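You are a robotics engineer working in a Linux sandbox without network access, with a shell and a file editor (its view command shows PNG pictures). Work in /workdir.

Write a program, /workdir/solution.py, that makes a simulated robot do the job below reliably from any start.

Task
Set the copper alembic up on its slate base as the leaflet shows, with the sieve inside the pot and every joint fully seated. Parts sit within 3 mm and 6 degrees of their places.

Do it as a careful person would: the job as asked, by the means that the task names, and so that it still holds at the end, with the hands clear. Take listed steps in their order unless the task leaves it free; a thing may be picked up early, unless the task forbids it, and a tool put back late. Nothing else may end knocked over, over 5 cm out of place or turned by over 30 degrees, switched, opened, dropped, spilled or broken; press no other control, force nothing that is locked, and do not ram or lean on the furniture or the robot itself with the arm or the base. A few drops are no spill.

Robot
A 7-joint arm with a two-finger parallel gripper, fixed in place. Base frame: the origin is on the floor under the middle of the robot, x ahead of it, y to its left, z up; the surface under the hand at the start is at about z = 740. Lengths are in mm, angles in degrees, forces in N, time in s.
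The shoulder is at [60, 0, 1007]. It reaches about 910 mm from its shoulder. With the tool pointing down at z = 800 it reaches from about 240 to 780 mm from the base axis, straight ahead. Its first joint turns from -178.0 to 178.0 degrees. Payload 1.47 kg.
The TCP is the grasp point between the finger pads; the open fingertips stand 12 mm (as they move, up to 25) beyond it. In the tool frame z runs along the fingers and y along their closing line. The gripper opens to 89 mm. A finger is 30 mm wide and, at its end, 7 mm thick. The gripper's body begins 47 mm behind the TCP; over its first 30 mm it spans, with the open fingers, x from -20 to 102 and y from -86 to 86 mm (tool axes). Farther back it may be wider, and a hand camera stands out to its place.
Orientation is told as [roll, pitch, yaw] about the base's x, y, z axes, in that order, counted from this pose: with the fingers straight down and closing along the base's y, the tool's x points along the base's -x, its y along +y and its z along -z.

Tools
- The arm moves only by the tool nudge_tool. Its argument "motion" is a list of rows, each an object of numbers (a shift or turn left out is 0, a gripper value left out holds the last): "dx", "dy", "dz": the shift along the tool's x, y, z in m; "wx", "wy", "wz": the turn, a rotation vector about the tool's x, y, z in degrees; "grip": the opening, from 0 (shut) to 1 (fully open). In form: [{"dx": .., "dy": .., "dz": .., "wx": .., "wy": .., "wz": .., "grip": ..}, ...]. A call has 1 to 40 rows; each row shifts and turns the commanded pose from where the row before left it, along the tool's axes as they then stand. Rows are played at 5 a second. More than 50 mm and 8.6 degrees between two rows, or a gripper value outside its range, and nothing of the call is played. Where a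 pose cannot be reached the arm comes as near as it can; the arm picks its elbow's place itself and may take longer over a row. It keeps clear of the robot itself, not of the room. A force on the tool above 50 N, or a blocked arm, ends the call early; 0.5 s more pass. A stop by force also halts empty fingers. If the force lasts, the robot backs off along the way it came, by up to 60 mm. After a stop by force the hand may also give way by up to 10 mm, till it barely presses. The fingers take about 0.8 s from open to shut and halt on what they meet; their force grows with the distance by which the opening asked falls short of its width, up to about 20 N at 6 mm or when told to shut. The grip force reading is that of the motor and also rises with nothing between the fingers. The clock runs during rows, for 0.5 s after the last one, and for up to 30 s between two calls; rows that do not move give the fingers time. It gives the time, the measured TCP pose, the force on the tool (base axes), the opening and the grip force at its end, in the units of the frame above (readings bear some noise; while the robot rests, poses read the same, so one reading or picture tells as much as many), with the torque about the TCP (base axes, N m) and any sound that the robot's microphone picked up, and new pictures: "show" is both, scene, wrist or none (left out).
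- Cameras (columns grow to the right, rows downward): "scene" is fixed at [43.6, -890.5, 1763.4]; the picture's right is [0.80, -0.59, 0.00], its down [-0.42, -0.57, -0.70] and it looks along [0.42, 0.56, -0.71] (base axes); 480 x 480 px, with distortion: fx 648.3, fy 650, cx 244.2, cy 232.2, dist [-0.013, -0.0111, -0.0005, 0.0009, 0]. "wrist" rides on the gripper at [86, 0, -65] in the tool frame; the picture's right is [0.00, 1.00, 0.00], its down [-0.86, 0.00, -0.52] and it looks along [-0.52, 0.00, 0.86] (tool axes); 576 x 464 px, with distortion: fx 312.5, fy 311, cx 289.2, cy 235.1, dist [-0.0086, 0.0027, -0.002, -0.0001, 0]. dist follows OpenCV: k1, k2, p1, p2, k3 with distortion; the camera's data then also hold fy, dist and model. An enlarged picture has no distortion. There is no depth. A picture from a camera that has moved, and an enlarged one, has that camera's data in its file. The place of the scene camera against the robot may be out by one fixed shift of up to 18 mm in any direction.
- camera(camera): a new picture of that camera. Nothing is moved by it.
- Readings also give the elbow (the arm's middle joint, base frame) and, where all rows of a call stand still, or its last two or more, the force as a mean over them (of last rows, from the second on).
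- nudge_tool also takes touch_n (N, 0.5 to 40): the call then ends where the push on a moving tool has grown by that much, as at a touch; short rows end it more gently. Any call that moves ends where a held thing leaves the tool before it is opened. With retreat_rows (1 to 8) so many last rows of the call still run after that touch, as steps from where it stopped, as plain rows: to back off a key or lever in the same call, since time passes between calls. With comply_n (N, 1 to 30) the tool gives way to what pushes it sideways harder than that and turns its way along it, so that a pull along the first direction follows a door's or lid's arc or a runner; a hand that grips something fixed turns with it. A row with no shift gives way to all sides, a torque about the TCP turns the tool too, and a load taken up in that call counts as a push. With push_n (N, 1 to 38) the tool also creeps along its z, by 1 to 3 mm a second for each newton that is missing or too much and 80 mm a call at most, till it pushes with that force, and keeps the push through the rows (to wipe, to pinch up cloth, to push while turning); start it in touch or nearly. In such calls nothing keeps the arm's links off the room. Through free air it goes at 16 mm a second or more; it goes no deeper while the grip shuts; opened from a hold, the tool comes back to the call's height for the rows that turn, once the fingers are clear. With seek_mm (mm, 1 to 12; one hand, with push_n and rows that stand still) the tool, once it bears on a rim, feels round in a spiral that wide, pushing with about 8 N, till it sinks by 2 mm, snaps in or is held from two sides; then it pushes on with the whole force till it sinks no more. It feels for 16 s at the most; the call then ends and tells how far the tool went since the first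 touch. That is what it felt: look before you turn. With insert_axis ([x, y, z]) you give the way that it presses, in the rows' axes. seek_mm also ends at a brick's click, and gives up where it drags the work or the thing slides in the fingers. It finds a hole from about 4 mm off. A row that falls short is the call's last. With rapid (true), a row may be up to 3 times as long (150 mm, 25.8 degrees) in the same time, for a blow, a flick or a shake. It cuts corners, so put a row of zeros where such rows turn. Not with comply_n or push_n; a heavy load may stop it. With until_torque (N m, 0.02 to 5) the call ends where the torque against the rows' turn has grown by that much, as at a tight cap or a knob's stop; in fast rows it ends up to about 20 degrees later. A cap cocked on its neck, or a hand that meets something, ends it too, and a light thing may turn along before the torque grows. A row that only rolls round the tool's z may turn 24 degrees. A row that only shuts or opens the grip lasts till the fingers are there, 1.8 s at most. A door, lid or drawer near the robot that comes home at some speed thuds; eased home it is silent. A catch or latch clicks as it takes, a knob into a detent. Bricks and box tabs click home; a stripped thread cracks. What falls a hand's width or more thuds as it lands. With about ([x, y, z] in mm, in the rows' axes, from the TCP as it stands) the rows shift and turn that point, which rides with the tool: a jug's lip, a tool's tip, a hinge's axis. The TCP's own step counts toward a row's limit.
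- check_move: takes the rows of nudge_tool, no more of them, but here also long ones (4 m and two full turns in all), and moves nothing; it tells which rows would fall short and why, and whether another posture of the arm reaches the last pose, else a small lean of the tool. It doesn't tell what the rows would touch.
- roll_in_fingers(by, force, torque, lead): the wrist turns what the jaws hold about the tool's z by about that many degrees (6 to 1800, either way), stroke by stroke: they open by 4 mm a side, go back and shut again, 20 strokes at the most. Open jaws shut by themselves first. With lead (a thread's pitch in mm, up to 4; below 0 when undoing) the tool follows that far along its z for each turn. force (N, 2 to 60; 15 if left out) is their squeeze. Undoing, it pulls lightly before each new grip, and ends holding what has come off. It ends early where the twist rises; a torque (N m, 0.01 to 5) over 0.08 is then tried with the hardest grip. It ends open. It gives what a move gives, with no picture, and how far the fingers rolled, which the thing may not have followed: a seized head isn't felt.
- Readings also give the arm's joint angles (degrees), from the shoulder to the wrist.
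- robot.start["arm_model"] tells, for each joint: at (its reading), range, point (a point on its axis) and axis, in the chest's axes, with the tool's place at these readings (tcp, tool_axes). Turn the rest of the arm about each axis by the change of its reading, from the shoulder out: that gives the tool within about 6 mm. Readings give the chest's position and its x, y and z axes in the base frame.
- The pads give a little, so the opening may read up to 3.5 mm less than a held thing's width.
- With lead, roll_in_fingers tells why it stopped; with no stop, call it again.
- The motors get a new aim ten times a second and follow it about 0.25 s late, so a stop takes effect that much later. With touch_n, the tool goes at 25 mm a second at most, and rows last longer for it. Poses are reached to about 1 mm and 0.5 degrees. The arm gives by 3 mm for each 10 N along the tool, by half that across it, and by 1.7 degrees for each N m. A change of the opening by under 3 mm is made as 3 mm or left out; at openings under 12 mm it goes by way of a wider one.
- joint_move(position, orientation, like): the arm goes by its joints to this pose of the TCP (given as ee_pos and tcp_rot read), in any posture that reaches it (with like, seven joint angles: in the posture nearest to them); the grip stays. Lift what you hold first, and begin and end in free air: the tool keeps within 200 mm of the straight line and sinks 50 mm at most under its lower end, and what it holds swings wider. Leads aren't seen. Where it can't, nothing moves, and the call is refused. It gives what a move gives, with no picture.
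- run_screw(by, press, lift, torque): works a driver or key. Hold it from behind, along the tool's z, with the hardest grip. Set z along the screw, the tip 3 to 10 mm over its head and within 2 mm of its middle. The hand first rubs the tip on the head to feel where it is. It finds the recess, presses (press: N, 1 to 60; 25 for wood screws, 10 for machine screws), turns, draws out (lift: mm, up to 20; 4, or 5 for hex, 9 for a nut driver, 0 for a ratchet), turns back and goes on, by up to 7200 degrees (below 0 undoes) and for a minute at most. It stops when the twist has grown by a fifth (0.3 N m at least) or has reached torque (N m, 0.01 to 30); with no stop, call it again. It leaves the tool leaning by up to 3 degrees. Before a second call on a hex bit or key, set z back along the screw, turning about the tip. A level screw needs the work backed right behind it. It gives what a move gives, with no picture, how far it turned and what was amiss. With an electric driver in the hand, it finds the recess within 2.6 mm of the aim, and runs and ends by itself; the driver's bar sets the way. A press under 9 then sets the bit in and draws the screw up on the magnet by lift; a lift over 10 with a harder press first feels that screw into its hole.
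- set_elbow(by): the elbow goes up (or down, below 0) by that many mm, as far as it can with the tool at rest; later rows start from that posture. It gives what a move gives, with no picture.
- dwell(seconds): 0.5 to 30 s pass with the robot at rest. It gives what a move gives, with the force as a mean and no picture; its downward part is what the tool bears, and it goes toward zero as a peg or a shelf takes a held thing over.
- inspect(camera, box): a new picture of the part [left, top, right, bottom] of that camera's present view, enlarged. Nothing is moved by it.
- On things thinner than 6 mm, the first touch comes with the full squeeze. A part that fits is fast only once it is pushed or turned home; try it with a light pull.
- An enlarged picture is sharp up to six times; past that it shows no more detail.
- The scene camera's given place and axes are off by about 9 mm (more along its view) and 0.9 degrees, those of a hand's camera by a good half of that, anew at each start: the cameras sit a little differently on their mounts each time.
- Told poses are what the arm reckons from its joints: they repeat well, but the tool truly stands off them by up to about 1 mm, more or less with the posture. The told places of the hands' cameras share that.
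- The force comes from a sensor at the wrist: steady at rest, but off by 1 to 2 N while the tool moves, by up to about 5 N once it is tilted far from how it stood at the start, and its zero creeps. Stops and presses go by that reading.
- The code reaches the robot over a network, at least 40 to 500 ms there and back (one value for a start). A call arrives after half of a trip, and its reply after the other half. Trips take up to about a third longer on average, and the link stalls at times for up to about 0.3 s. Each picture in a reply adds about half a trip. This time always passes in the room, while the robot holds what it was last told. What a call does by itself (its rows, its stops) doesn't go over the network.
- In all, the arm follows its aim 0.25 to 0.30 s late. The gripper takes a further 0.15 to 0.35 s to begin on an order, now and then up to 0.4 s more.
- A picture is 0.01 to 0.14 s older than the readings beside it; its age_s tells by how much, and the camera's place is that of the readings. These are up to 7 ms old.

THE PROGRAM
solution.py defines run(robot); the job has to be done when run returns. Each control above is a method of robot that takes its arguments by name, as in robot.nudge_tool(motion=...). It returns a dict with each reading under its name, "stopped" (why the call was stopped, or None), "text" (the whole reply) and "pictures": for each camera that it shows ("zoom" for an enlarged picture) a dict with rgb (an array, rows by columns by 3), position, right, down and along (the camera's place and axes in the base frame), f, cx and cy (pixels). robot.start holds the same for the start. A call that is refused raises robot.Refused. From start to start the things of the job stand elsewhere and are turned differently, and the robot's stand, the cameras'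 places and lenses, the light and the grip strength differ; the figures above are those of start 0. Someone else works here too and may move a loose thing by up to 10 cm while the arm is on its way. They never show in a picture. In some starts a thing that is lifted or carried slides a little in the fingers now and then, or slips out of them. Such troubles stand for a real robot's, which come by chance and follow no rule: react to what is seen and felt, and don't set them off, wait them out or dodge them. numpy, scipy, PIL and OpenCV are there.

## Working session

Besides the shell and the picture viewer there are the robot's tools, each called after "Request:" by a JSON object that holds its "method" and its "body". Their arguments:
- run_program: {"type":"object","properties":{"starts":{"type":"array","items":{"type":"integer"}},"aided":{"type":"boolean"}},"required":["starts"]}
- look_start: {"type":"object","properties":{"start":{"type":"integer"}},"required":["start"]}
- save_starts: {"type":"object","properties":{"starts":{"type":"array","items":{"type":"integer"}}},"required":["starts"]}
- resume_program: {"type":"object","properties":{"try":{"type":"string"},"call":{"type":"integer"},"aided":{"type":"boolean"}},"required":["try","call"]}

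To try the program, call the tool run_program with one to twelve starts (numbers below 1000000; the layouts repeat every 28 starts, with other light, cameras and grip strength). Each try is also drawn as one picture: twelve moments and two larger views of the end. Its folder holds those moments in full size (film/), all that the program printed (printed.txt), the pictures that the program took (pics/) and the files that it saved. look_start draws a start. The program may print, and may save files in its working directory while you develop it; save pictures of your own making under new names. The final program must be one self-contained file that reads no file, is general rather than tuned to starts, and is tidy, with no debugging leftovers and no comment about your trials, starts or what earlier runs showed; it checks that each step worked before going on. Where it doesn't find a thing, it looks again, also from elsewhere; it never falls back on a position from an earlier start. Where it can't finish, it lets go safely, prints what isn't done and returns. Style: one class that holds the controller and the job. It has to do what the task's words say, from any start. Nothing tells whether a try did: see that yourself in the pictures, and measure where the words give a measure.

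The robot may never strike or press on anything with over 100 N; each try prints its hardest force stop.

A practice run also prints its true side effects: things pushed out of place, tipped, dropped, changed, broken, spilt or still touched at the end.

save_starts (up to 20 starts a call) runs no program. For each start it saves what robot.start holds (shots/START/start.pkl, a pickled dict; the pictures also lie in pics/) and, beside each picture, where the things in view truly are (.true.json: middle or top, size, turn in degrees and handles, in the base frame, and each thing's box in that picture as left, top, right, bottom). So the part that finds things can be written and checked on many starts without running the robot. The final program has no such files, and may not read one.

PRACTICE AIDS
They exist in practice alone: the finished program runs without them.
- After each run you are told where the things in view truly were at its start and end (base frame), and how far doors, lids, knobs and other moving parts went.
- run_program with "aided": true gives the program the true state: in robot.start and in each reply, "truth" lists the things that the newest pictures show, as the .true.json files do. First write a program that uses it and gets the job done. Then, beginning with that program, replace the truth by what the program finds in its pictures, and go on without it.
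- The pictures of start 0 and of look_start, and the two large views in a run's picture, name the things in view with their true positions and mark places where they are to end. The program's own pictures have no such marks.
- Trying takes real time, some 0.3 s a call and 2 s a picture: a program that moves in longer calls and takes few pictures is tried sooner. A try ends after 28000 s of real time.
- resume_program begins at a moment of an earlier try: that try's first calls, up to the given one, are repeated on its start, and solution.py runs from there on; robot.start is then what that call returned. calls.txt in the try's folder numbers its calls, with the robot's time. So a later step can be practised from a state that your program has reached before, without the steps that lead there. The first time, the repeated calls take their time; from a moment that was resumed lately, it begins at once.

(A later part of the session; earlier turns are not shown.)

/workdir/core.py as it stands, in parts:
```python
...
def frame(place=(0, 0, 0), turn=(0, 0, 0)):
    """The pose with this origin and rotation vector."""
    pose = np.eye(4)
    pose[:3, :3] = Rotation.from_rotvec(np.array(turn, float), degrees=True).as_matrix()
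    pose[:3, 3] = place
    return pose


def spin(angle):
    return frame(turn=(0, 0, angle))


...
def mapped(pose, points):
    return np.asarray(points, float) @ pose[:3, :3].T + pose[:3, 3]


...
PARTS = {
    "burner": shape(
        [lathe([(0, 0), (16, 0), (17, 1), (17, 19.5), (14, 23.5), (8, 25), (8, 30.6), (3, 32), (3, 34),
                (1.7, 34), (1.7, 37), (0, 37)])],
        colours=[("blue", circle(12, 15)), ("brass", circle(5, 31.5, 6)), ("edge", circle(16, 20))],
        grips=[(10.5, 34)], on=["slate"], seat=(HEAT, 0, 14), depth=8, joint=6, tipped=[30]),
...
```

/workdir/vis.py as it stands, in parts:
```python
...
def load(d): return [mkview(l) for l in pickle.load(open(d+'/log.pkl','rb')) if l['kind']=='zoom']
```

Request:
{"method": "run_program", "body": {"starts": [58,59,62,42,44,46,48,51,54,55,47,56], "aided": true}}

```text
start 58: the program ran to its end; ended at 1131 s after 565 calls; force stops 0; side effects: none; picture: runs/024_start58/film.png
truly, at the start (base frame, mm): spirit burner middle [289.0, 340.0, 758.0], turned 116.0 degrees; glass receiver middle [338.0, 239.0, 760.0], turned -143.0 degrees; black stove middle [527.0, 451.0, 766.0], turned 133.0 degrees; brass stand middle [179.0, 760.0, 773.0], turned 98.0 degrees; copper pot middle [151.0, 460.0, 774.0], turned 13.0 degrees; plant sieve middle [279.0, 503.0, 756.0], turned -140.0 degrees; copper column middle [365.0, 573.0, 763.0], turned -163.0 degrees; onion dome middle [216.0, 580.0, 769.0], turned 101.0 degrees; cooling bucket middle [522.0, 67.0, 776.0], turned -7.0 degrees; cooling coil middle [680.0, 294.0, 763.0], turned -105.0 degrees; swan neck middle [640.0, 230.0, 803.0], turned -45.0 degrees; dial thermometer middle [503.0, 165.0, 757.0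], turned 171.0 degrees; slate alembic base middle [424.0, 368.0, 751.0], turned -45.0 degrees; blue capped bottle middle [-3.0, 597.0, 777.0], turned -45.0 degrees; pink capped bottle middle [42.0, 642.0, 777.0], turned -45.0 degrees
truly, at the end (base frame, mm): spirit burner middle [378.0, 414.0, 772.0], turned 115.0 degrees; glass receiver middle [470.0, 322.0, 774.0], turned -143.0 degrees; black stove middle [378.0, 414.0, 780.0], turned 150.0 degrees; brass stand middle [470.0, 322.0, 787.0], turned 83.0 degrees; copper pot middle [378.0, 414.0, 833.0], turned -18.0 degrees; copper column middle [379.0, 415.0, 880.0], turned -177.0 degrees; onion dome middle [379.0, 414.0, 922.0], turned 75.0 degrees; cooling bucket middle [470.0, 321.0, 849.0], turned 23.0 degrees; cooling coil middle [470.0, 321.0, 853.0], turned -163.0 degrees; swan neck middle [425.0, 367.0, 941.0], turned -46.0 degrees; dial thermometer middle [380.0, 414.0, 982.0], turned -161.0 degrees; slate alembic base middle [424.0, 368.0, 751.0], turned -45.0 degrees; alembic leaflet middle [596.0, 646.0, 873.0], turned -45.0 degrees
The alembic is set up.

start 59: the program ran to its end; ended at 1066 s after 577 calls; force stops 0; side effects: none; picture: runs/024_start59/film.png
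truly, at the start (base frame, mm): spirit burner middle [272.0, 349.0, 758.0], turned 162.0 degrees; glass receiver middle [534.0, 407.0, 760.0], turned 65.0 degrees; black stove middle [257.0, 625.0, 766.0], turned 88.0 degrees; brass stand middle [292.0, 774.0, 773.0], turned 142.0 degrees; copper pot middle [126.0, 518.0, 774.0], turned -56.0 degrees; plant sieve middle [401.0, 192.0, 756.0], turned -129.0 degrees; copper column middle [329.0, 500.0, 763.0], turned -135.0 degrees; onion dome middle [449.0, 544.0, 769.0], turned 137.0 degrees; cooling bucket middle [574.0, 74.0, 776.0], turned 136.0 degrees; cooling coil middle [492.0, 150.0, 763.0], turned 173.0 degrees; swan neck middle [640.0, 230.0, 803.0], turned -45.0 degrees; dial thermometer middle [496.0, 454.0, 757.0], turned -17.0 degrees; slate alembic base middle [424.0, 368.0, 751.0], turned -45.0 degrees
truly, at the end (base frame, mm): spirit burner middle [379.0, 414.0, 772.0], turned 148.0 degrees; glass receiver middle [471.0, 322.0, 774.0], turned 66.0 degrees; black stove middle [378.0, 414.0, 780.0], turned 58.0 degrees; brass stand middle [470.0, 322.0, 787.0], turned 142.0 degrees; copper pot middle [378.0, 414.0, 833.0], turned -86.0 degrees; copper column middle [378.0, 413.0, 880.0], turned -150.0 degrees; onion dome middle [378.0, 413.0, 922.0], turned 137.0 degrees; cooling bucket middle [469.0, 322.0, 849.0], turned 166.0 degrees; cooling coil middle [469.0, 322.0, 853.0], turned -147.0 degrees; swan neck middle [423.0, 367.0, 941.0], turned -45.0 degrees; dial thermometer middle [377.0, 413.0, 982.0], turned -3.0 degrees; slate alembic base middle [424.0, 368.0, 751.0], turned -45.0 degrees; alembic leaflet middle [634.0, 566.0, 873.0], turned -45.0 degrees
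The alembic is set up.

start 62: the program ran to its end; ended at 1088 s after 526 calls; force stops 0; side effects: none; picture: runs/024_start62/film.png
truly, at the start (base frame, mm): spirit burner middle [397.0, 430.0, 758.0], turned 33.0 degrees; glass receiver middle [610.0, -48.0, 760.0], turned -121.0 degrees; black stove middle [320.0, 305.0, 766.0], turned -60.0 degrees; brass stand middle [279.0, 448.0, 773.0], turned -1.0 degrees; copper pot middle [276.0, 661.0, 774.0], turned -151.0 degrees; plant sieve middle [520.0, 437.0, 756.0], turned -164.0 degrees; copper column middle [648.0, 342.0, 763.0], turned 46.0 degrees; onion dome middle [188.0, 487.0, 769.0], turned 118.0 degrees; cooling bucket middle [663.0, 1.0, 776.0], turned -61.0 degrees; cooling coil middle [531.0, 34.0, 763.0], turned -3.0 degrees; swan neck middle [711.0, 159.0, 803.0], turned -45.0 degrees; dial thermometer middle [681.0, 272.0, 757.0], turned -87.0 degrees; blue capped bottle middle [68.0, 526.0, 777.0], turned -45.0 degrees; pink capped bottle middle [113.0, 571.0, 777.0], turned -45.0 degrees; orange capped bottle middle [23.0, 571.0, 777.0], turned -45.0 degrees; black capped bottle middle [68.0, 616.0, 777.0], turned -45.0 degrees
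truly, at the end (base frame, mm): spirit burner middle [449.0, 343.0, 772.0], turned 18.0 degrees; glass receiver middle [541.0, 252.0, 774.0], turned -92.0 degrees; black stove middle [448.0, 343.0, 780.0], turned -75.0 degrees; brass stand middle [541.0, 251.0, 787.0], turned -31.0 degrees; copper pot middle [448.0, 344.0, 833.0], turned 180.0 degrees; copper column middle [448.0, 344.0, 880.0], turned 58.0 degrees; onion dome middle [448.0, 344.0, 922.0], turned 88.0 degrees; cooling bucket middle [540.0, 252.0, 849.0], turned -31.0 degrees; cooling coil middle [540.0, 252.0, 853.0], turned -161.0 degrees; swan neck middle [494.0, 298.0, 941.0], turned -45.0 degrees; dial thermometer middle [448.0, 344.0, 982.0], turned -72.0 degrees; slate alembic base middle [495.0, 297.0, 751.0], turned -45.0 degrees; alembic leaflet middle [720.0, 506.0, 873.0], turned -47.0 degrees
The alembic is set up.

start 42: the program ran to its end; ended at 1242 s after 579 calls; force stops 0; side effects: none; picture: runs/024_start42/film.png
truly, at the start (base frame, mm): spirit burner middle [601.0, 311.0, 758.0], turned -129.0 degrees; glass receiver middle [716.0, -127.0, 760.0], turned 6.0 degrees; black stove middle [450.0, -57.0, 766.0], turned -1.0 degrees; brass stand middle [442.0, 193.0, 773.0], turned 82.0 degrees; copper pot middle [507.0, 407.0, 774.0], turned 4.0 degrees; plant sieve middle [682.0, -21.0, 756.0], turned 105.0 degrees; copper column middle [529.0, 280.0, 763.0], turned -119.0 degrees; onion dome middle [688.0, 416.0, 769.0], turned -175.0 degrees; cooling bucket middle [471.0, -192.0, 776.0], turned 0.0 degrees; cooling coil middle [686.0, -279.0, 763.0], turned 176.0 degrees; swan neck middle [615.0, -190.0, 803.0], turned -90.0 degrees;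 dial thermometer middle [380.0, 77.0, 757.0], turned -135.0 degrees; slate alembic base middle [560.0, 60.0, 751.0], turned -90.0 degrees
truly, at the end (base frame, mm): spirit burner middle [560.0, 125.0, 772.0], turned -144.0 degrees; glass receiver middle [560.0, -5.0, 774.0], turned 21.0 degrees; black stove middle [560.0, 125.0, 780.0], turned 14.0 degrees; brass stand middle [560.0, -5.0, 787.0], turned 52.0 degrees; copper pot middle [561.0, 126.0, 833.0], turned -25.0 degrees; copper column middle [561.0, 126.0, 880.0], turned -133.0 degrees; onion dome middle [560.0, 126.0, 922.0], turned 171.0 degrees; cooling bucket middle [560.0, -5.0, 849.0], turned 30.0 degrees; cooling coil middle [559.0, -5.0, 853.0], turned 152.0 degrees; swan neck middle [560.0, 61.0, 941.0], turned -90.0 degrees; dial thermometer middle [561.0, 126.0, 982.0], turned -135.0 degrees; slate alembic base middle [560.0, 60.0, 751.0], turned -90.0 degrees; alembic leaflet middle [882.0, 78.0, 873.0], turned -94.0 degrees
The alembic is set up.

start 44: the program ran to its end; ended at 1106 s after 550 calls; force stops 0; side effects: none; picture: runs/024_start44/film.png
truly, at the start (base frame, mm): spirit burner middle [94.0, 449.0, 758.0], turned 82.0 degrees; glass receiver middle [509.0, 52.0, 760.0], turned 177.0 degrees; black stove middle [163.0, 490.0, 766.0], turned 55.0 degrees; brass stand middle [285.0, 265.0, 773.0], turned 67.0 degrees; copper pot middle [283.0, 439.0, 774.0], turned 77.0 degrees; plant sieve middle [677.0, 239.0, 756.0], turned 34.0 degrees; copper column middle [345.0, 587.0, 763.0], turned 111.0 degrees; onion dome middle [492.0, 423.0, 769.0], turned -138.0 degrees; cooling bucket middle [584.0, -14.0, 776.0], turned -144.0 degrees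; cooling coil middle [369.0, 172.0, 763.0], turned 15.0 degrees; swan neck middle [675.0, 124.0, 803.0], turned -45.0 degrees; dial thermometer middle [489.0, -22.0, 757.0], turned -168.0 degrees; slate alembic base middle [460.0, 262.0, 751.0], turned -45.0 degrees; alembic leaflet middle [651.0, 482.0, 873.0], turned -44.0 degrees
truly, at the end (base frame, mm): spirit burner middle [414.0, 308.0, 772.0], turned 37.0 degrees; glass receiver middle [506.0, 216.0, 774.0], turned -170.0 degrees; black stove middle [414.0, 308.0, 780.0], turned 10.0 degrees; brass stand middle [506.0, 216.0, 787.0], turned 38.0 degrees; copper pot middle [415.0, 308.0, 833.0], turned 63.0 degrees; copper column middle [415.0, 309.0, 880.0], turned 81.0 degrees; onion dome middle [415.0, 309.0, 922.0], turned -137.0 degrees; cooling bucket middle [505.0, 217.0, 849.0], turned -113.0 degrees; cooling coil middle [505.0, 217.0, 853.0], turned -153.0 degrees; swan neck middle [460.0, 263.0, 941.0], turned -46.0 degrees; dial thermometer middle [416.0, 309.0, 982.0], turned -124.0 degrees; slate alembic base middle [460.0, 262.0, 751.0], turned -45.0 degrees; alembic leaflet middle [651.0, 482.0, 873.0], turned -44.0 degrees
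The alembic is set up.

start 46: the program ran to its end; ended at 1004 s after 568 calls; force stops 0; side effects: none; picture: runs/024_start46/film.png
truly, at the start (base frame, mm): spirit burner middle [283.0, 675.0, 758.0], turned -11.0 degrees; glass receiver middle [518.0, 215.0, 760.0], turned 4.0 degrees; black stove middle [307.0, 546.0, 766.0], turned 151.0 degrees; brass stand middle [271.0, 787.0, 773.0], turned 159.0 degrees; copper pot middle [89.0, 560.0, 774.0], turned 125.0 degrees; plant sieve middle [395.0, 318.0, 756.0], turned 38.0 degrees; copper column middle [295.0, 348.0, 763.0], turned 55.0 degrees; onion dome middle [429.0, 593.0, 769.0], turned -116.0 degrees; cooling bucket middle [763.0, 334.0, 776.0], turned 164.0 degrees; cooling coil middle [659.0, 200.0, 800.0], turned -45.0 degrees; swan neck middle [675.0, 265.0, 803.0], turned -45.0 degrees; dial thermometer middle [573.0, 144.0, 757.0], turned -161.0 degrees; slate alembic base middle [460.0, 403.0, 751.0], turned -45.0 degrees; alembic leaflet middle [642.0, 611.0, 873.0], turned -43.0 degrees
truly, at the end (base frame, mm): spirit burner middle [414.0, 449.0, 772.0], turned -26.0 degrees; glass receiver middle [506.0, 357.0, 774.0], turned 19.0 degrees; black stove middle [413.0, 450.0, 780.0], turned 137.0 degrees; brass stand middle [505.0, 357.0, 787.0], turned 9.0 degrees; copper pot middle [413.0, 450.0, 833.0], turned 95.0 degrees; copper column middle [414.0, 451.0, 880.0], turned 55.0 degrees; onion dome middle [414.0, 451.0, 922.0], turned -116.0 degrees; cooling bucket middle [505.0, 357.0, 849.0], turned -166.0 degrees; cooling coil middle [505.0, 358.0, 853.0], turned -29.0 degrees; swan neck middle [459.0, 405.0, 941.0], turned -46.0 degrees; dial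 thermometer middle [413.0, 452.0, 982.0], turned -116.0 degrees; slate alembic base middle [460.0, 403.0, 751.0], turned -45.0 degrees; alembic leaflet middle [642.0, 611.0, 873.0], turned -43.0 degrees
The alembic is set up.

start 48: the program ran to its end; ended at 1076 s after 579 calls; force stops 0; side effects: none; picture: runs/024_start48/film.png
truly, at the start (base frame, mm): spirit burner middle [270.0, 545.0, 758.0], turned -26.0 degrees; glass receiver middle [530.0, 214.0, 760.0], turned 24.0 degrees; black stove middle [412.0, 350.0, 766.0], turned -85.0 degrees; brass stand middle [388.0, 521.0, 773.0], turned 53.0 degrees; copper pot middle [312.0, 440.0, 774.0], turned -27.0 degrees; plant sieve middle [565.0, 590.0, 756.0], turned 129.0 degrees; copper column middle [344.0, 602.0, 763.0], turned 23.0 degrees; onion dome middle [218.0, 494.0, 769.0], turned 28.0 degrees; cooling bucket middle [721.0, 81.0, 776.0], turned 138.0 degrees; cooling coil middle [609.0, 141.0, 763.0], turned -48.0 degrees; swan neck middle [817.0, 195.0, 803.0], turned -45.0 degrees; dial thermometer middle [740.0, 369.0, 757.0], turned 38.0 degrees; blue capped bottle middle [174.0, 561.0, 777.0], turned -45.0 degrees; pink capped bottle middle [219.0, 607.0, 777.0], turned -45.0 degrees; orange capped bottle middle [129.0, 606.0, 777.0], turned -45.0 degrees; black capped bottle middle [175.0, 651.0, 777.0], turned -45.0 degrees
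truly, at the end (base frame, mm): spirit burner middle [555.0, 378.0, 772.0], turned -56.0 degrees; glass receiver middle [648.0, 286.0, 774.0], turned 24.0 degrees; black stove middle [555.0, 379.0, 780.0], turned -100.0 degrees; brass stand middle [648.0, 286.0, 787.0], turned 23.0 degrees; copper pot middle [555.0, 379.0, 833.0], turned -57.0 degrees; copper column middle [555.0, 379.0, 880.0], turned -8.0 degrees; onion dome middle [555.0, 379.0, 922.0], turned -2.0 degrees; cooling bucket middle [648.0, 286.0, 849.0], turned 154.0 degrees; cooling coil middle [647.0, 286.0, 853.0], turned -174.0 degrees; swan neck middle [601.0, 332.0, 941.0], turned -45.0 degrees; dial thermometer middle [556.0, 378.0, 982.0], turned 83.0 degrees; slate alembic base middle [601.0, 332.0, 751.0], turned -45.0 degrees; alembic leaflet middle [827.0, 543.0, 873.0], turned -46.0 degrees
The alembic is set up.

start 51: the program ran to its end; ended at 1218 s after 602 calls; force stops 0; side effects: none; picture: runs/024_start51/film.png
truly, at the start (base frame, mm): spirit burner middle [250.0, 391.0, 758.0], turned 76.0 degrees; glass receiver middle [674.0, -172.0, 760.0], turned 130.0 degrees; black stove middle [307.0, 195.0, 766.0], turned 109.0 degrees; brass stand middle [423.0, 556.0, 773.0], turned -97.0 degrees; copper pot middle [376.0, 291.0, 774.0], turned 87.0 degrees; plant sieve middle [531.0, 33.0, 756.0], turned -136.0 degrees; copper column middle [549.0, 437.0, 763.0], turned 138.0 degrees; onion dome middle [597.0, 306.0, 769.0], turned -61.0 degrees; cooling bucket middle [448.0, 74.0, 776.0], turned 123.0 degrees; cooling coil middle [618.0, -74.0, 763.0], turned 74.0 degrees; swan neck middle [781.0, 18.0, 803.0], turned -45.0 degrees; dial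 thermometer middle [694.0, 196.0, 757.0], turned -140.0 degrees; slate alembic base middle [566.0, 156.0, 751.0], turned -45.0 degrees; pink capped bottle middle [184.0, 430.0, 777.0], turned -45.0 degrees; blue capped bottle middle [139.0, 385.0, 777.0], turned -45.0 degrees
truly, at the end (base frame, mm): spirit burner middle [519.0, 202.0, 772.0], turned 46.0 degrees; glass receiver middle [612.0, 110.0, 774.0], turned 159.0 degrees; black stove middle [520.0, 202.0, 780.0], turned 94.0 degrees; brass stand middle [612.0, 109.0, 787.0], turned -146.0 degrees; copper pot middle [521.0, 202.0, 833.0], turned 72.0 degrees; copper column middle [521.0, 202.0, 880.0], turned 123.0 degrees; onion dome middle [521.0, 203.0, 922.0], turned -62.0 degrees; cooling bucket middle [612.0, 109.0, 849.0], turned 123.0 degrees; cooling coil middle [612.0, 109.0, 853.0], turned -160.0 degrees; swan neck middle [566.0, 156.0, 941.0], turned -46.0 degrees; dial thermometer middle [521.0, 203.0, 982.0], turned -141.0 degrees; slate alembic base middle [566.0, 156.0, 751.0], turned -45.0 degrees; alembic leaflet middle [858.0, 285.0, 873.0], turned -50.0 degrees
The alembic is set up.

start 54: the program ran to its end; ended at 1216 s after 549 calls; force stops 0; side effects: none; picture: runs/024_start54/film.png
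truly, at the start (base frame, mm): spirit burner middle [318.0, 615.0, 758.0], turned 59.0 degrees; glass receiver middle [586.0, 196.0, 760.0], turned -26.0 degrees; black stove middle [315.0, 363.0, 766.0], turned 104.0 degrees; brass stand middle [436.0, 456.0, 773.0], turned -13.0 degrees; copper pot middle [566.0, 509.0, 774.0], turned 104.0 degrees; plant sieve middle [595.0, 260.0, 756.0], turned -45.0 degrees; copper column middle [340.0, 535.0, 763.0], turned 159.0 degrees; onion dome middle [598.0, 660.0, 769.0], turned -5.0 degrees; cooling bucket middle [400.0, -59.0, 776.0], turned -118.0 degrees; cooling coil middle [640.0, -26.0, 763.0], turned 157.0 degrees; swan neck middle [515.0, 10.0, 803.0], turned -90.0 degrees; dial thermometer middle [328.0, 202.0, 757.0], turned 147.0 degrees; slate alembic base middle [460.0, 260.0, 751.0], turned -90.0 degrees
truly, at the end (base frame, mm): spirit burner middle [461.0, 325.0, 772.0], turned 29.0 degrees; glass receiver middle [461.0, 194.0, 774.0], turned -26.0 degrees; black stove middle [461.0, 325.0, 780.0], turned 89.0 degrees; brass stand middle [461.0, 195.0, 787.0], turned -43.0 degrees; copper pot middle [462.0, 325.0, 833.0], turned 89.0 degrees; copper column middle [463.0, 325.0, 880.0], turned 128.0 degrees; onion dome middle [463.0, 325.0, 922.0], turned -125.0 degrees; cooling bucket middle [461.0, 195.0, 849.0], turned -88.0 degrees; cooling coil middle [461.0, 196.0, 853.0], turned -124.0 degrees; swan neck middle [463.0, 260.0, 941.0], turned -91.0 degrees; dial thermometer middle [464.0, 326.0, 982.0], turned 147.0 degrees; slate alembic base middle [460.0, 260.0, 751.0], turned -90.0 degrees; alembic leaflet middle [762.0, 317.0, 873.0], turned -97.0 degrees
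The alembic is set up.

start 55: the program ran to its end; ended at 990 s after 530 calls; force stops 0; side effects: none; picture: runs/024_start55/film.png
truly, at the start (base frame, mm): spirit burner middle [249.0, 528.0, 758.0], turned -141.0 degrees; glass receiver middle [474.0, 157.0, 760.0], turned -98.0 degrees; black stove middle [415.0, 584.0, 766.0], turned 102.0 degrees; brass stand middle [329.0, 432.0, 773.0], turned -148.0 degrees; copper pot middle [211.0, 384.0, 774.0], turned -69.0 degrees; plant sieve middle [706.0, 293.0, 756.0], turned 12.0 degrees; copper column middle [366.0, 224.0, 763.0], turned -125.0 degrees; onion dome middle [575.0, 395.0, 769.0], turned -19.0 degrees; cooling bucket middle [635.0, -9.0, 776.0], turned -131.0 degrees; cooling coil middle [564.0, 78.0, 763.0], turned -148.0 degrees; swan neck middle [711.0, 159.0, 803.0], turned -45.0 degrees; dial thermometer middle [493.0, 47.0, 757.0], turned 133.0 degrees; slate alembic base middle [495.0, 297.0, 751.0], turned -45.0 degrees
truly, at the end (base frame, mm): spirit burner middle [449.0, 344.0, 772.0], turned -171.0 degrees; glass receiver middle [542.0, 251.0, 774.0], turned -83.0 degrees; black stove middle [450.0, 343.0, 780.0], turned 88.0 degrees; brass stand middle [541.0, 252.0, 787.0], turned -177.0 degrees; copper pot middle [449.0, 343.0, 833.0], turned -99.0 degrees; copper column middle [449.0, 343.0, 880.0], turned -129.0 degrees; onion dome middle [450.0, 343.0, 922.0], turned -17.0 degrees; cooling bucket middle [541.0, 252.0, 849.0], turned -101.0 degrees; cooling coil middle [541.0, 252.0, 853.0], turned -152.0 degrees; swan neck middle [495.0, 298.0, 941.0], turned -45.0 degrees; dial thermometer middle [449.0, 344.0, 982.0], turned 163.0 degrees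; slate alembic base middle [495.0, 297.0, 751.0], turned -45.0 degrees; alembic leaflet middle [685.0, 546.0, 873.0], turned -46.0 degrees
The alembic is set up.

start 47: the program ran to its end; ended at 1055 s after 531 calls; force stops 0; side effects: none; picture: runs/024_start47/film.png
truly, at the start (base frame, mm): spirit burner middle [240.0, 646.0, 758.0], turned -2.0 degrees; glass receiver middle [572.0, 113.0, 760.0], turned 77.0 degrees; black stove middle [180.0, 421.0, 766.0], turned 7.0 degrees; brass stand middle [169.0, 716.0, 773.0], turned -176.0 degrees; copper pot middle [103.0, 521.0, 774.0], turned 128.0 degrees; plant sieve middle [485.0, 231.0, 756.0], turned -65.0 degrees; copper column middle [70.0, 622.0, 763.0], turned 34.0 degrees; onion dome middle [368.0, 587.0, 769.0], turned -25.0 degrees; cooling bucket middle [456.0, 154.0, 776.0], turned 27.0 degrees; cooling coil middle [335.0, 269.0, 763.0], turned 150.0 degrees; swan neck middle [605.0, 265.0, 803.0], turned -45.0 degrees; dial thermometer middle [533.0, 389.0, 757.0], turned -173.0 degrees; slate alembic base middle [389.0, 403.0, 751.0], turned -45.0 degrees
truly, at the end (base frame, mm): spirit burner middle [342.0, 449.0, 772.0], turned -17.0 degrees; glass receiver middle [435.0, 358.0, 774.0], turned 107.0 degrees; black stove middle [343.0, 449.0, 780.0], turned -8.0 degrees; brass stand middle [435.0, 358.0, 787.0], turned 139.0 degrees; copper pot middle [343.0, 448.0, 833.0], turned 98.0 degrees; copper column middle [343.0, 448.0, 880.0], turned 4.0 degrees; onion dome middle [342.0, 448.0, 922.0], turned -25.0 degrees; cooling bucket middle [434.0, 358.0, 849.0], turned 41.0 degrees; cooling coil middle [435.0, 358.0, 853.0], turned -137.0 degrees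; swan neck middle [389.0, 403.0, 941.0], turned -44.0 degrees; dial thermometer middle [342.0, 448.0, 982.0], turned -158.0 degrees; slate alembic base middle [389.0, 403.0, 751.0], turned -45.0 degrees; alembic leaflet middle [627.0, 583.0, 873.0], turned -44.0 degrees
The alembic is set up.

start 56: the program ran to its end; ended at 1758 s after 733 calls; force stops 0; side effects: none; picture: runs/024_start56/film.png
truly, at the start (base frame, mm): spirit burner middle [546.0, 139.0, 758.0], turned 98.0 degrees; glass receiver middle [436.0, -247.0, 760.0], turned -80.0 degrees; black stove middle [470.0, -88.0, 766.0], turned 48.0 degrees; brass stand middle [709.0, 189.0, 773.0], turned -179.0 degrees; copper pot middle [476.0, 32.0, 774.0], turned 13.0 degrees; plant sieve middle [474.0, -182.0, 756.0], turned -2.0 degrees; copper column middle [610.0, 46.0, 763.0], turned -31.0 degrees; onion dome middle [711.0, 38.0, 769.0], turned 137.0 degrees; cooling bucket middle [479.0, -516.0, 776.0], turned -83.0 degrees; cooling coil middle [475.0, -460.0, 763.0], turned 43.0 degrees; swan neck middle [665.0, -440.0, 803.0], turned -90.0 degrees; dial thermometer middle [710.0, -502.0, 757.0], turned -35.0 degrees; slate alembic base middle [610.0, -190.0, 751.0], turned -90.0 degrees; blue capped bottle middle [470.0, 274.0, 777.0], turned -90.0 degrees; pink capped bottle middle [534.0, 274.0, 777.0], turned -90.0 degrees; orange capped bottle middle [470.0, 337.0, 777.0], turned -90.0 degrees
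truly, at the end (base frame, mm): spirit burner middle [610.0, -126.0, 772.0], turned 68.0 degrees; glass receiver middle [611.0, -255.0, 774.0], turned -65.0 degrees; black stove middle [611.0, -125.0, 780.0], turned 48.0 degrees; brass stand middle [610.0, -256.0, 787.0], turned 136.0 degrees; copper pot middle [611.0, -125.0, 833.0], turned -2.0 degrees; copper column middle [611.0, -125.0, 880.0], turned -46.0 degrees; onion dome middle [611.0, -125.0, 922.0], turned 122.0 degrees; cooling bucket middle [610.0, -256.0, 849.0], turned -51.0 degrees; cooling coil middle [610.0, -256.0, 853.0], turned -24.0 degrees; swan neck middle [611.0, -190.0, 941.0], turned -90.0 degrees; dial thermometer middle [611.0, -126.0, 982.0], turned -4.0 degrees; slate alembic base middle [610.0, -190.0, 751.0], turned -90.0 degrees; alembic leaflet middle [884.0, -175.0, 873.0], turned -94.0 degrees
The alembic is set up.
```

```bash
cd /workdir && python3 st.py runs/024_* | cut -c1-170 | head -150
```

```text
== runs/024_start42
  > set_aside coil call 82 t 163
  < set_aside coil False w88.8
  sieve slid [-0.0, 0.0, 3.5] [0.0, 0.0, -0.0] view 83 true [-0.5, -0.1, 4.5] err [-0.0, 0.2, 1.0] tilt 0.1/0
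  sieve slid [-0.0, 0.0, 0.7] [-0.0, -0.0, 0.0] view 85 true [0.1, 0.1, 4.6] err [-0.7, 0.2, 0.4] tilt 0.0/0
  > set_aside coil call 343 t 716
  neck slid [0.0, 0.0, 12.8] [0.0, 0.0, 0.0] view 126 true [-0.2, 0.8, 12.6] err [-0.5, 0.5, -1.7] tilt 0.2/0
  neck slid [0.4, 0.7, -1.0] [-0.0, 0.0, 0.1] view 129 true [0.0, 0.3, 12.4] err [0.6, 0.7, -0.9] tilt 0.2/0
  home thermometer [140, 141] u0.59 d [0.0, -0.1, 0.0] err [0.1, 0.7, 0.3] tilt 0.0/0
  home neck [142, 143] u0.61 d [0.5, 0.0, -0.0] err [0.4, 0.2, 0.8] tilt 0.0/0
  end calls 579 t 1241.0 cpu 129.057435099
  gaps bur0.1 rec-0.1 sta0.5 sto0.4 pot-0.1 buc-0.3 sie-0.1 coi-0.2 coi1.0 col-0.3 dom-0.3 nec-1.8 the-0.2
== runs/024_start44
  doubt sieve -> m0.36 c0.55 lean0 err [0.1, -1.1, 0.0] tilt 0.0/0
  neck gap -2.3 drift [0.5, 0.4] call 494
  home thermometer [134, 135] u0.58 d [-0.2, -0.0, 0.0] err [-0.3, 0.3, 0.3] tilt 0.0/0
  home neck [136, 137] u0.53 d [-0.5, 0.5, -0.0] err [0.2, -0.1, 0.8] tilt 0.0/0
  end calls 550 t 1105.2 cpu 144.755419223
  gaps rec-0.2 bur0.1 sta-0.1 sto0.5 buc0.0 pot0.4 sie-0.1 coi1.0 col-0.5 dom-0.5 nec-2.3 the0.1
== runs/024_start46
  doubt sieve -> m0.29 c0.51 lean0 err [0.6, 0.6, 0.0] tilt 0.0/0
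  NOTE moved stove call 129 [307.0, 546.0, 766.0] -> [291.0, 481.0, 766.0] tilt 0
  NOTE moved stove call 130 [291.0, 481.0, 766.0] -> [289.0, 477.0, 766.0] tilt 0
  burner slid [0.0, -0.0, 3.7] [0.0, 0.0, 0.0] view 40 true [-0.2, -0.1, 3.4] err [-0.1, 0.5, -1.3] tilt 0.1/0
  burner slid [-0.0, 0.0, -0.0] [-0.0, 0.0, 0.0] view 42 true [-0.1, 0.7, 3.3] err [-0.6, -0.0, -1.4] tilt 0.1/0
  fit stove [44] u0.02 d [-0.0, -0.0, 0.0] [0.0, 0.0, 0.0] err [17.9, 69.4, 0.0] tilt 0.0/0
  NOTE review gone ['stove'] view 44
  doubt stove -> m0.50 c0.69 lean0 err [0.2, 0.4, 0.9] tilt 0.2/0
  found stove m0.50 x0.24 e0 lean0/0
  neck slid [0.0, -0.1, -1.9] [-0.6, -0.6, -0.2] view 127 true [0.1, -0.2, 0.8] err [-0.4, -0.2, 1.2] tilt 0.8/1
  fit thermometer [133] u0.31 d [-0.0, -0.9, 0.0] [0.0, 0.0, 0.0] err [-0.3, -0.0, 0.0] tilt 0.0/0
  home thermometer [141, 142] u0.59 d [-0.8, 0.5, 0.4] err [0.2, 0.1, 0.7] tilt 0.3/0
  home neck [143, 144] u0.48 d [-0.8, 0.8, -2.9] err [-0.3, 0.6, -2.1] tilt 1.6/0
  end calls 568 t 1004.0 cpu 136.232133324
  gaps rec-0.1 bur0.3 sto0.8 sta-0.3 pot0.0 buc-1.0 coi0.1 sie0.2 col0.3 dom-0.4 nec-0.6 the0.3
== runs/024_start47
  NOTE refused joint_move 19 it found no way there; nothing moved now [16.9, -5.2, 43.1, 173.5, 13.3, -39.1, 1.4] like [-46.4, -75.1, 80.6, 164.6, -51.5, -72.2, 89.2]
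  < swing  False w88.8
  found neck m0.29 x0.23 e2 lean0/0
  stand gap 0.5 drift [1.4, 1.4] call 218
  NOTE refused joint_move 341 it found no way there; nothing moved now [-8.8, -17.0, 61.6, 149.5, -3.4, 24.0, 175.5] like [153.6, 42.0, -98.2, 146.3, 46.8, 34.3, 138.7]
  < swing  False w31.6
  NOTE refused joint_move 347 it found no way there; nothing moved now [-24.0, -20.0, 82.0, 151.6, 6.6, 18.2, 172.6] like [152.7, 33.5, -91.1, 149.4, 39.2, 23.9, 148.4]
  < swing  False w31.6
  coil gap 1.0 drift [-0.8, 2.7] call 365
  neck gap -2.3 drift [0.4, 0.2] call 475
  home thermometer [132, 133] u0.59 d [-0.2, 0.3, -0.0] err [-1.1, 0.2, 0.3] tilt 0.0/0
  home neck [134, 135] u0.51 d [-0.6, 0.2, -0.7] err [-1.4, -0.1, 0.1] tilt 0.3/0
  end calls 528 t 1054.4 cpu 141.568526999
  gaps rec-0.0 bur0.0 sto0.2 sta0.5 pot0.4 buc-0.4 sie-0.5 coi1.0 col-0.3 dom-0.3 nec-2.3 the-0.3
== runs/024_start48
  doubt sieve -> m0.52 c0.52 lean0 err [-0.6, 0.2, 0.0] tilt 0.0/0
  > set_aside thermometer call 84 t 173
  neck gap -2.7 drift [0.4, 0.0] call 521
  home thermometer [142, 143] u0.52 d [-0.4, -0.1, -0.0] err [-0.2, 0.5, 0.3] tilt 0.0/0
  home neck [144, 145] u0.61 d [-0.8, -0.2, -0.0] err [0.1, 0.9, 0.8] tilt 0.0/0
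  end calls 579 t 1075.6 cpu 145.657518942
  gaps the1.7 rec0.3 bur0.0 sto0.2 sta-0.1 buc-0.2 pot-0.5 coi1.3 sie0.0 col-0.5 dom-0.9 nec-2.7 the-1.4
== runs/024_start51
  stand slid [-0.0, -0.0, 2.4] [0.0, 0.0, 0.0] view 49 true [-0.4, -0.4, 2.8] err [0.7, -0.3, 0.5] tilt 0.3/0
  STOP 289 nudge_tool stopped in row 6: the held thing left the tool; the commanded pose is now the measured one F [0.0, -0.3, -0.6] w 12.2
  < travel  False w0.0
  < look_closely stand False w0.0
  < sight_bearers bucket False w0.0
  < put bucket False w0.0
  > recover bucket call 290 t 574
  home pot [75, 76] u0.51 d [0.0, -0.4, 0.0] err [-0.2, 0.2, 0.3] tilt 0.0/0
  home stand [77, 78] u0.73 d [0.3, 0.2, 0.7] err [0.4, 0.3, 0.7] tilt 0.1/0
  doubt bucket -> m0.55 c0.70 lean1 err [0.6, 0.7, 0.2] tilt 1.3/0
  found bucket m0.55 x0.08 e1 lean1/0
  coil slid [-0.3, -0.0, 1.6] [-0.0, 2.2, 0.0] view 110 true [-0.2, -0.8, 2.1] err [0.8, -0.9, 1.3] tilt 2.3/3
  coil gap 1.6 drift [1.0, -3.3] call 436
  neck slid [-0.9, -0.1, 8.1] [0.2, -7.0, 0.2] view 135 true [3.1, -0.3, 13.1] err [3.1, -2.5, 4.2] tilt 7.0/3
  neck slid [7.0, 0.0, 3.9] [0.0, 8.1, 0.0] view 138 true [6.3, -0.0, 14.0] err [0.8, -0.6, 0.4] tilt 8.2/9
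  home thermometer [149, 150] u0.58 d [-0.5, 0.2, 0.0] err [-0.1, 1.0, 0.3] tilt 0.0/0
  home neck [151, 152] u0.65 d [-0.1, -0.0, -0.0] err [0.5, 0.6, 0.8] tilt 0.0/0
  end calls 602 t 1218.0 cpu 140.433702323
  gaps rec0.0 bur-0.1 sta0.6 sto0.3 pot0.5 buc-0.1 sie-0.2 coi1.6 col0.1 dom-0.1 nec-0.7 the-0.3
== runs/024_start54
  fit sieve [24] u0.20 d [-1.0, -0.4, 0.0] [0.0, 0.0, -0.0] err [0.0, -0.5, 0.0] tilt 0.0/0
  NOTE review gone ['sieve'] view 24
  doubt sieve -> m0.43 c0.68 lean1 err [0.6, -0.0, 1.7] tilt 1.4/0
  found sieve m0.43 x0.16 e1 lean1/0
  dome slid [0.3, 0.0, -0.6] [0.0, -2.4, 0.0] view 117 true [0.4, -1.1, -0.4] err [0.4, 0.2, 0.2] tilt 2.5/0
  neck gap -2.3 drift [-0.1, -0.2] call 494
  home thermometer [138, 139] u0.55 d [-0.6, -0.0, -0.0] err [0.2, -0.7, 0.3] tilt 0.0/0
  home neck [140, 141] u0.59 d [0.1, 0.0, -0.0] err [0.3, 0.2, 0.8] tilt 0.0/0
  end calls 549 t 1215.3 cpu 115.832124265
  gaps rec-0.1 bur0.4 sta-0.3 sto-0.5 buc0.0 pot0.4 sie1.9 coi1.0 col-0.2 dom0.2 nec-2.3 the-0.4
== runs/024_start55
  NOTE refused joint_move 18 it found no way there; nothing moved now [48.6, -13.8, -16.1, 152.4, -158.5, 9.9, 156.7] like [-61.1, -59.5, 80.3, 165.0, -51.1, -62.8, 76.6]
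  < swing  False w88.9
  coil slid [0.4, -0.0, 2.5] [-0.0, -2.5, 0.0] view 93 true [-0.5, 0.1, 1.5] err [-0.3, -0.7, 0.2] tilt 2.4/3
  coil gap 0.9 drift [-1.7, 2.5] call 359
  neck slid [0.0, -0.0, 0.0] [0.0, -0.0, -0.0] view 121 true [-2.6, 0.4, 1.7] err [-2.1, 2.0, 0.2] tilt 0.2/4
  neck gap -0.4 drift [-0.9, 2.0] call 472
  home thermometer [132, 133] u0.58 d [-0.5, -0.1, -0.0] err [-0.7, -0.1, 0.3] tilt 0.0/0
  home neck [134, 135] u0.62 d [-0.5, 0.3, -0.0] err [-0.4, 0.0, 0.8] tilt 0.0/0
  end calls 529 t 990.1 cpu 116.128175857
  gaps bur-0.5 rec-0.2 sta-0.6 sto-0.1 pot-0.2 buc-0.1 sie0.0 coi0.9 col0.4 dom-0.1 nec-0.4 the-0.1
== runs/024_start56
  found coil m0.25 x0.20 e2 lean91/90
  NOTE moved sieve call 314 [474.0, -182.0, 756.0] -> [505.0, -234.0, 756.0] tilt 0
  fit sieve [81] u0.02 d [-0.1, -0.3, -0.0] [-0.0, 0.0, -0.0] err [-32.0, 52.0, -0.0] tilt 0.0/0
  < is_at sieve False w28.3
  < take sieve False w28.3
  > recover sieve call 317 t 678
  home pot [82, 83] u0.50 d [0.2, -0.1, 0.0] err [-0.2, 0.5, 0.3] tilt 0.0/0
  home bucket [84, 85] u0.64 d [0.2, -0.1, 0.0] err [-0.4, 0.2, 0.3] tilt 0.0/0
  doubt sieve -> m0.43 c0.73 lean0 err [-0.3, 0.1, 0.0] tilt 0.0/0
  found sieve m0.43 x0.13 e0 lean0/0
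  fit coil [103] u0.36 d [-0.3, 0.2, -1.5] [0.2, 0.2, 0.1] err [-1.5, 2.1, -0.1] tilt 90.8/89
  fit coil [104] u0.36 d [-0.1, 0.0, -1.0] [0.6, 0.6, 0.1] err [-1.3, 2.0, 0.3] tilt 90.2/89
  coil slid [-5.0, -0.0, -0.0] [-0.0, -0.0, -0.0] view 107 true [0.0, -0.0, -0.6] err [-0.2, -0.8, 7.3] tilt 0.2/2
  coil gap 7.0 drift [0.5, 0.1] call 423
  < insert  False w17.2
  coil gap 6.9 drift [1.0, 0.4] call 435
  < insert  False w17.2
  coil slid [0.0, -0.0, 0.0] [-0.0, 0.0, 0.0] view 110 true [-0.6, -0.2, -2.2] err [0.6, 0.6, 6.6] tilt 0.1/0
  coil slid [0.0, -0.0, 0.0] [-0.0, 0.0, -0.0] view 111 true [0.1, -0.4, -1.9] err [0.3, 0.5, 7.3] tilt 0.1/0
  coil gap 7.2 drift [-0.7, -0.7] call 447
  < insert  False w17.2
  coil slid [0.0, -0.0, 0.0] [-0.0, 0.0, 0.0] view 113 true [-0.3, 0.6, -2.2] err [1.2, 0.2, 7.0] tilt 0.2/0
  coil gap 7.1 drift [1.0, 0.0] call 458
  < insert  False w17.2
  coil slid [0.0, -0.0, 0.0] [-0.0, 0.0, 0.0] view 114 true [-0.3, 0.3, -2.0] err [0.9, 0.2, 7.0] tilt 0.2/0
  coil slid [0.0, -0.0, 0.0] [-0.0, 0.0, -0.0] view 115 true [0.4, 0.2, -2.1] err [0.9, 0.3, 7.6] tilt 0.1/0
  coil gap 7.0 drift [-0.8, 0.1] call 468
  < insert  False w17.2
  coil slid [0.0, -0.0, 0.0] [-0.0, 0.0, -0.0] view 116 true [0.0, -0.3, -2.6] err [0.7, 1.0, 7.2] tilt 0.1/0
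  coil slid [0.0, -0.0, 0.0] [-0.0, 0.0, -0.0] view 117 true [-0.6, -0.2, -3.0] err [1.0, 1.3, 6.6] tilt 0.1/0
  coil gap 7.1 drift [-0.0, 0.6] call 478
  < insert  False w17.2
  < put coil False w17.2
  > recover coil call 479 t 1149
  coil slid [0.0, -0.0, 0.0] [-0.0, 0.0, 0.0] view 118 true [-0.1, -0.2, -2.0] err [0.5, 0.4, 7.1] tilt 0.1/0
  coil slid [0.0, 0.0, -1.7] [-0.0, -0.0, -0.0] view 119 true [0.1, -0.7, -2.5] err [-7.3, -0.4, 0.6] tilt 89.9/90
  fit coil [120] u0.40 d [1.7, 1.0, 0.0] [-0.0, -0.0, -0.3] err [-7.4, 0.1, -0.0] tilt 90.0/89
  home sieve [121, 122] u0.65 d [-0.4, 0.4, 1.0] err [-0.6, 0.7, 1.0] tilt 0.1/0
  home bucket [123, 124] u0.64 d [-1.3, -0.5, 0.0] err [0.1, 0.8, 0.3] tilt 0.0/0
  doubt coil -> m0.36 c0.73 lean89 err [-0.7, 0.4, 0.2] tilt 88.6/89
  found coil m0.36 x0.30 e1 lean89/89
  fit coil [132] u0.36 d [-0.1, -0.5, 0.0] [-0.0, -0.0, -0.2] err [-0.8, -0.0, 0.2] tilt 88.6/89
  fit coil [133] u0.37 d [1.6, 0.1, 1.0] [0.0, 0.8, 0.1] err [0.8, 0.1, 1.2] tilt 87.9/89
  coil slid [-4.2, -0.0, 0.0] [-0.0, 0.0, 0.0] view 137 true [0.0, 0.2, -0.5] err [0.2, 0.3, 5.0] tilt 0.1/0
  coil gap 5.0 drift [0.2, -0.4] call 563
  neck gap -2.5 drift [0.1, -0.6] call 672
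  home thermometer [176, 177] u0.56 d [0.4, 0.5, 0.0] err [-0.6, 0.8, 0.3] tilt 0.0/0
  home neck [178, 179] u0.62 d [0.5, 0.9, -0.0] err [-0.6, 0.4, 0.8] tilt 0.0/0
  end calls 733 t 1756.8 cpu 145.795163345
```

```bash
cd /workdir && cat > t37.py <<'E'
"""end offsets from the slate's axes: true / believed"""
import sys,glob,pickle
from core import *
for d in sys.argv[1:]:
    D=pickle.load(open(d+'/log.pkl','rb')); T={}
    for l in D['log']:
        for n,t in l['truth'].items():
            if n in l['done'] or n=='slate' : T[n]=t
    s=T['slate']; S=frame(s['centre'])@spin(s['turn'] if 'turn' in s else s['yaw']); B=D['places']['slate']
    o=f"{d[-7:]} slate err {np.round((B[:2,3]-S[:2,3])@S[:2,:2],1)}\n"
    a=b=''
    for n in ('stove','pot','column','dome','thermometer','stand','bucket','coil'):
        if n in T:
            x=mapped(inv(S),T[n]['centre'])[:2]-PARTS[n].seat[:2]; y=mapped(inv(B),D['places'][n][:3,3])[:2]-PARTS[n].seat[:2]
            a+=f' {n[:3]} {x[0]:4.1f},{x[1]:4.1f}'; b+=f' {n[:3]} {y[0]:4.1f},{y[1]:4.1f}'
    print(o+' T'+a+'\n B'+b)
E
python3 -c "
import pickle
D=pickle.load(open('runs/024_start54/log.pkl','rb')); print(D['log'][-1]['truth']['slate'] if 'slate' in D['log'][-1]['truth'] else D['log'][-1]['truth'])"; python3 t37.py runs/024_*
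```

```text
{'name': 'slate alembic base', 'centre': [460.0, 260.0, 751.0], 'size': [240.0, 110.0, 22.0], 'yaw': -90.0, 'tilt': 0, 'foot_top_z': [740.0, 762.0]}
start42 slate err [-0.   0.2]
 T sto  0.0, 0.0 pot -1.0, 1.0 col -1.0, 1.0 dom -1.0, 0.0 the -1.0, 1.0 sta  0.0, 0.0 buc  0.0, 0.0 coi  0.0,-1.0
 B sto -0.5, 0.0 pot -1.3, 0.3 col -1.4,-0.2 dom -1.9, 0.8 the -1.8, 0.9 sta -0.6,-0.1 buc -0.5,-0.3 coi -0.3,-0.6
start44 slate err [ 0.3 -0.7]
 T sto -0.1,-0.0 pot  0.7, 0.7 col -0.1, 1.4 dom -0.1, 1.4 the  0.7, 2.1 sta  0.1, 0.0 buc -1.4, 0.0 coi -1.4, 0.0
 B sto  0.1, 0.4 pot  0.1, 1.1 col -0.1, 1.8 dom  0.4, 1.9 the  0.1, 3.0 sta -0.5, 0.6 buc  0.1, 0.8 coi -0.9, 0.5
start46 slate err [-1.3  0.1]
 T sto -1.5, 0.0 pot -1.5, 0.0 col -1.5, 1.4 dom -1.5, 1.4 the -2.9, 1.4 sta -0.7,-0.7 buc -0.7,-0.7 coi -1.4, 0.0
 B sto  0.4,-0.1 pot -0.1, 0.8 col -0.9, 1.6 dom -0.8, 1.4 the -0.6, 1.8 sta  0.8,-0.2 buc  0.1,-0.7 coi -0.2,-0.4
start47 slate err [-0.5 -1.5]
 T sto -0.1, 0.0 pot  0.7,-0.7 col  0.7,-0.7 dom -0.1,-1.4 the -0.1,-1.4 sta -0.7, 0.7 buc -1.4, 0.0 coi -0.7, 0.7
 B sto  0.9, 0.0 pot  0.8, 0.0 col  0.9,-1.0 dom  1.5,-0.3 the -0.1,-0.6 sta -0.3, 0.9 buc -0.6, 0.9 coi -1.6, 1.4
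start48 slate err [-0.7  0.4]
 T sto -0.8, 0.7 pot -0.8, 0.7 col -0.8, 0.7 dom -0.8, 0.7 the  0.7, 0.7 sta  0.8, 0.7 buc  0.8, 0.7 coi  0.1,-0.0
 B sto -0.5, 0.7 pot -0.3, 0.8 col -1.0, 0.5 dom -1.3, 0.8 the  1.1, 0.9 sta  0.3, 0.5 buc  0.7, 0.8 coi  0.6,-0.3
start51 slate err [-0.2 -0. ]
 T sto -0.1, 0.0 pot  0.7, 0.7 col  0.7, 0.7 dom -0.1, 1.4 the -0.1, 1.4 sta  0.8,-0.7 buc  0.8,-0.7 coi  0.8,-0.7
 B sto -0.1, 0.3 pot  0.8, 0.9 col  0.4, 2.0 dom  0.2, 1.8 the -0.1, 2.3 sta -0.3,-0.6 buc  1.5,-0.7 coi  1.5,-0.5
start54 slate err [0.8 0.8]
 T sto  0.0, 1.0 pot  0.0, 2.0 col  0.0, 3.0 dom  0.0, 3.0 the -1.0, 4.0 sta  0.0, 1.0 buc  0.0, 1.0 coi -1.0, 1.0
 B sto  0.0, 1.3 pot -0.3, 1.5 col -1.5, 2.4 dom -0.6, 3.1 the -1.1, 3.8 sta -0.6, 1.1 buc -0.4, 1.5 coi -0.9, 0.9
start55 slate err [-0.9 -0.4]
 T sto  0.7, 0.7 pot -0.1,-0.0 col -0.1,-0.0 dom  0.7, 0.7 the -0.8, 0.7 sta -0.7, 0.7 buc -0.7, 0.7 coi -0.7, 0.7
 B sto  0.7, 0.1 pot -0.1,-0.1 col -0.5, 0.6 dom  0.1, 1.1 the -0.0, 1.2 sta -0.7, 0.8 buc -0.7, 1.0 coi -1.3, 0.8
start56 slate err [ 0.  -0.4]
 T sto  0.0, 1.0 pot  0.0, 1.0 col  0.0, 1.0 dom  0.0, 1.0 the  1.0, 1.0 sta  1.0, 0.0 buc  1.0, 0.0 coi  1.0, 0.0
 B sto -0.2, 0.6 pot -0.7, 0.9 col -0.7, 1.1 dom -0.7, 1.5 the  0.7, 0.3 sta  0.6, 0.4 buc  0.7, 0.8 coi  0.6, 0.6
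start58 slate err [ 0.2 -0.2]
 T sto -0.1,-0.0 pot -0.1,-0.0 col -0.1, 1.4 dom  0.7, 0.7 the  1.4, 1.4 sta  0.1,-0.0 buc  0.8,-0.7 coi  0.8,-0.7
 B sto -1.0, 0.1 pot -1.3, 0.1 col -0.9, 0.9 dom -1.3, 1.4 the -0.2, 1.2 sta -0.6,-0.2 buc -0.8, 0.3 coi -0.4,-0.9
start59 slate err [-0.2  0.8]
 T sto -0.1,-0.0 pot -0.1,-0.0 col  0.7,-0.7 dom  0.7,-0.7 the -0.1,-1.4 sta  0.1,-0.0 buc -0.7,-0.7 coi -0.7,-0.7
 B sto -0.7, 0.6 pot -0.9, 0.3 col  0.3,-0.5 dom  0.1,-0.6 the -0.8,-1.2 sta -0.2,-0.8 buc -1.0,-0.7 coi -1.3,-1.2
start62 slate err [-0.4 -0.4]
 T sto -0.8,-0.7 pot -1.5,-0.0 col -1.5,-0.0 dom -1.5,-0.0 the -1.5,-0.0 sta  0.1,-0.0 buc -1.4,-0.0 coi -1.4,-0.0
 B sto  0.2, 0.1 pot -1.1, 0.1 col -1.3, 0.3 dom -2.0, 0.1 the -1.5, 0.4 sta -0.5,-0.1 buc  0.0, 0.3 coi -1.0, 0.5
```

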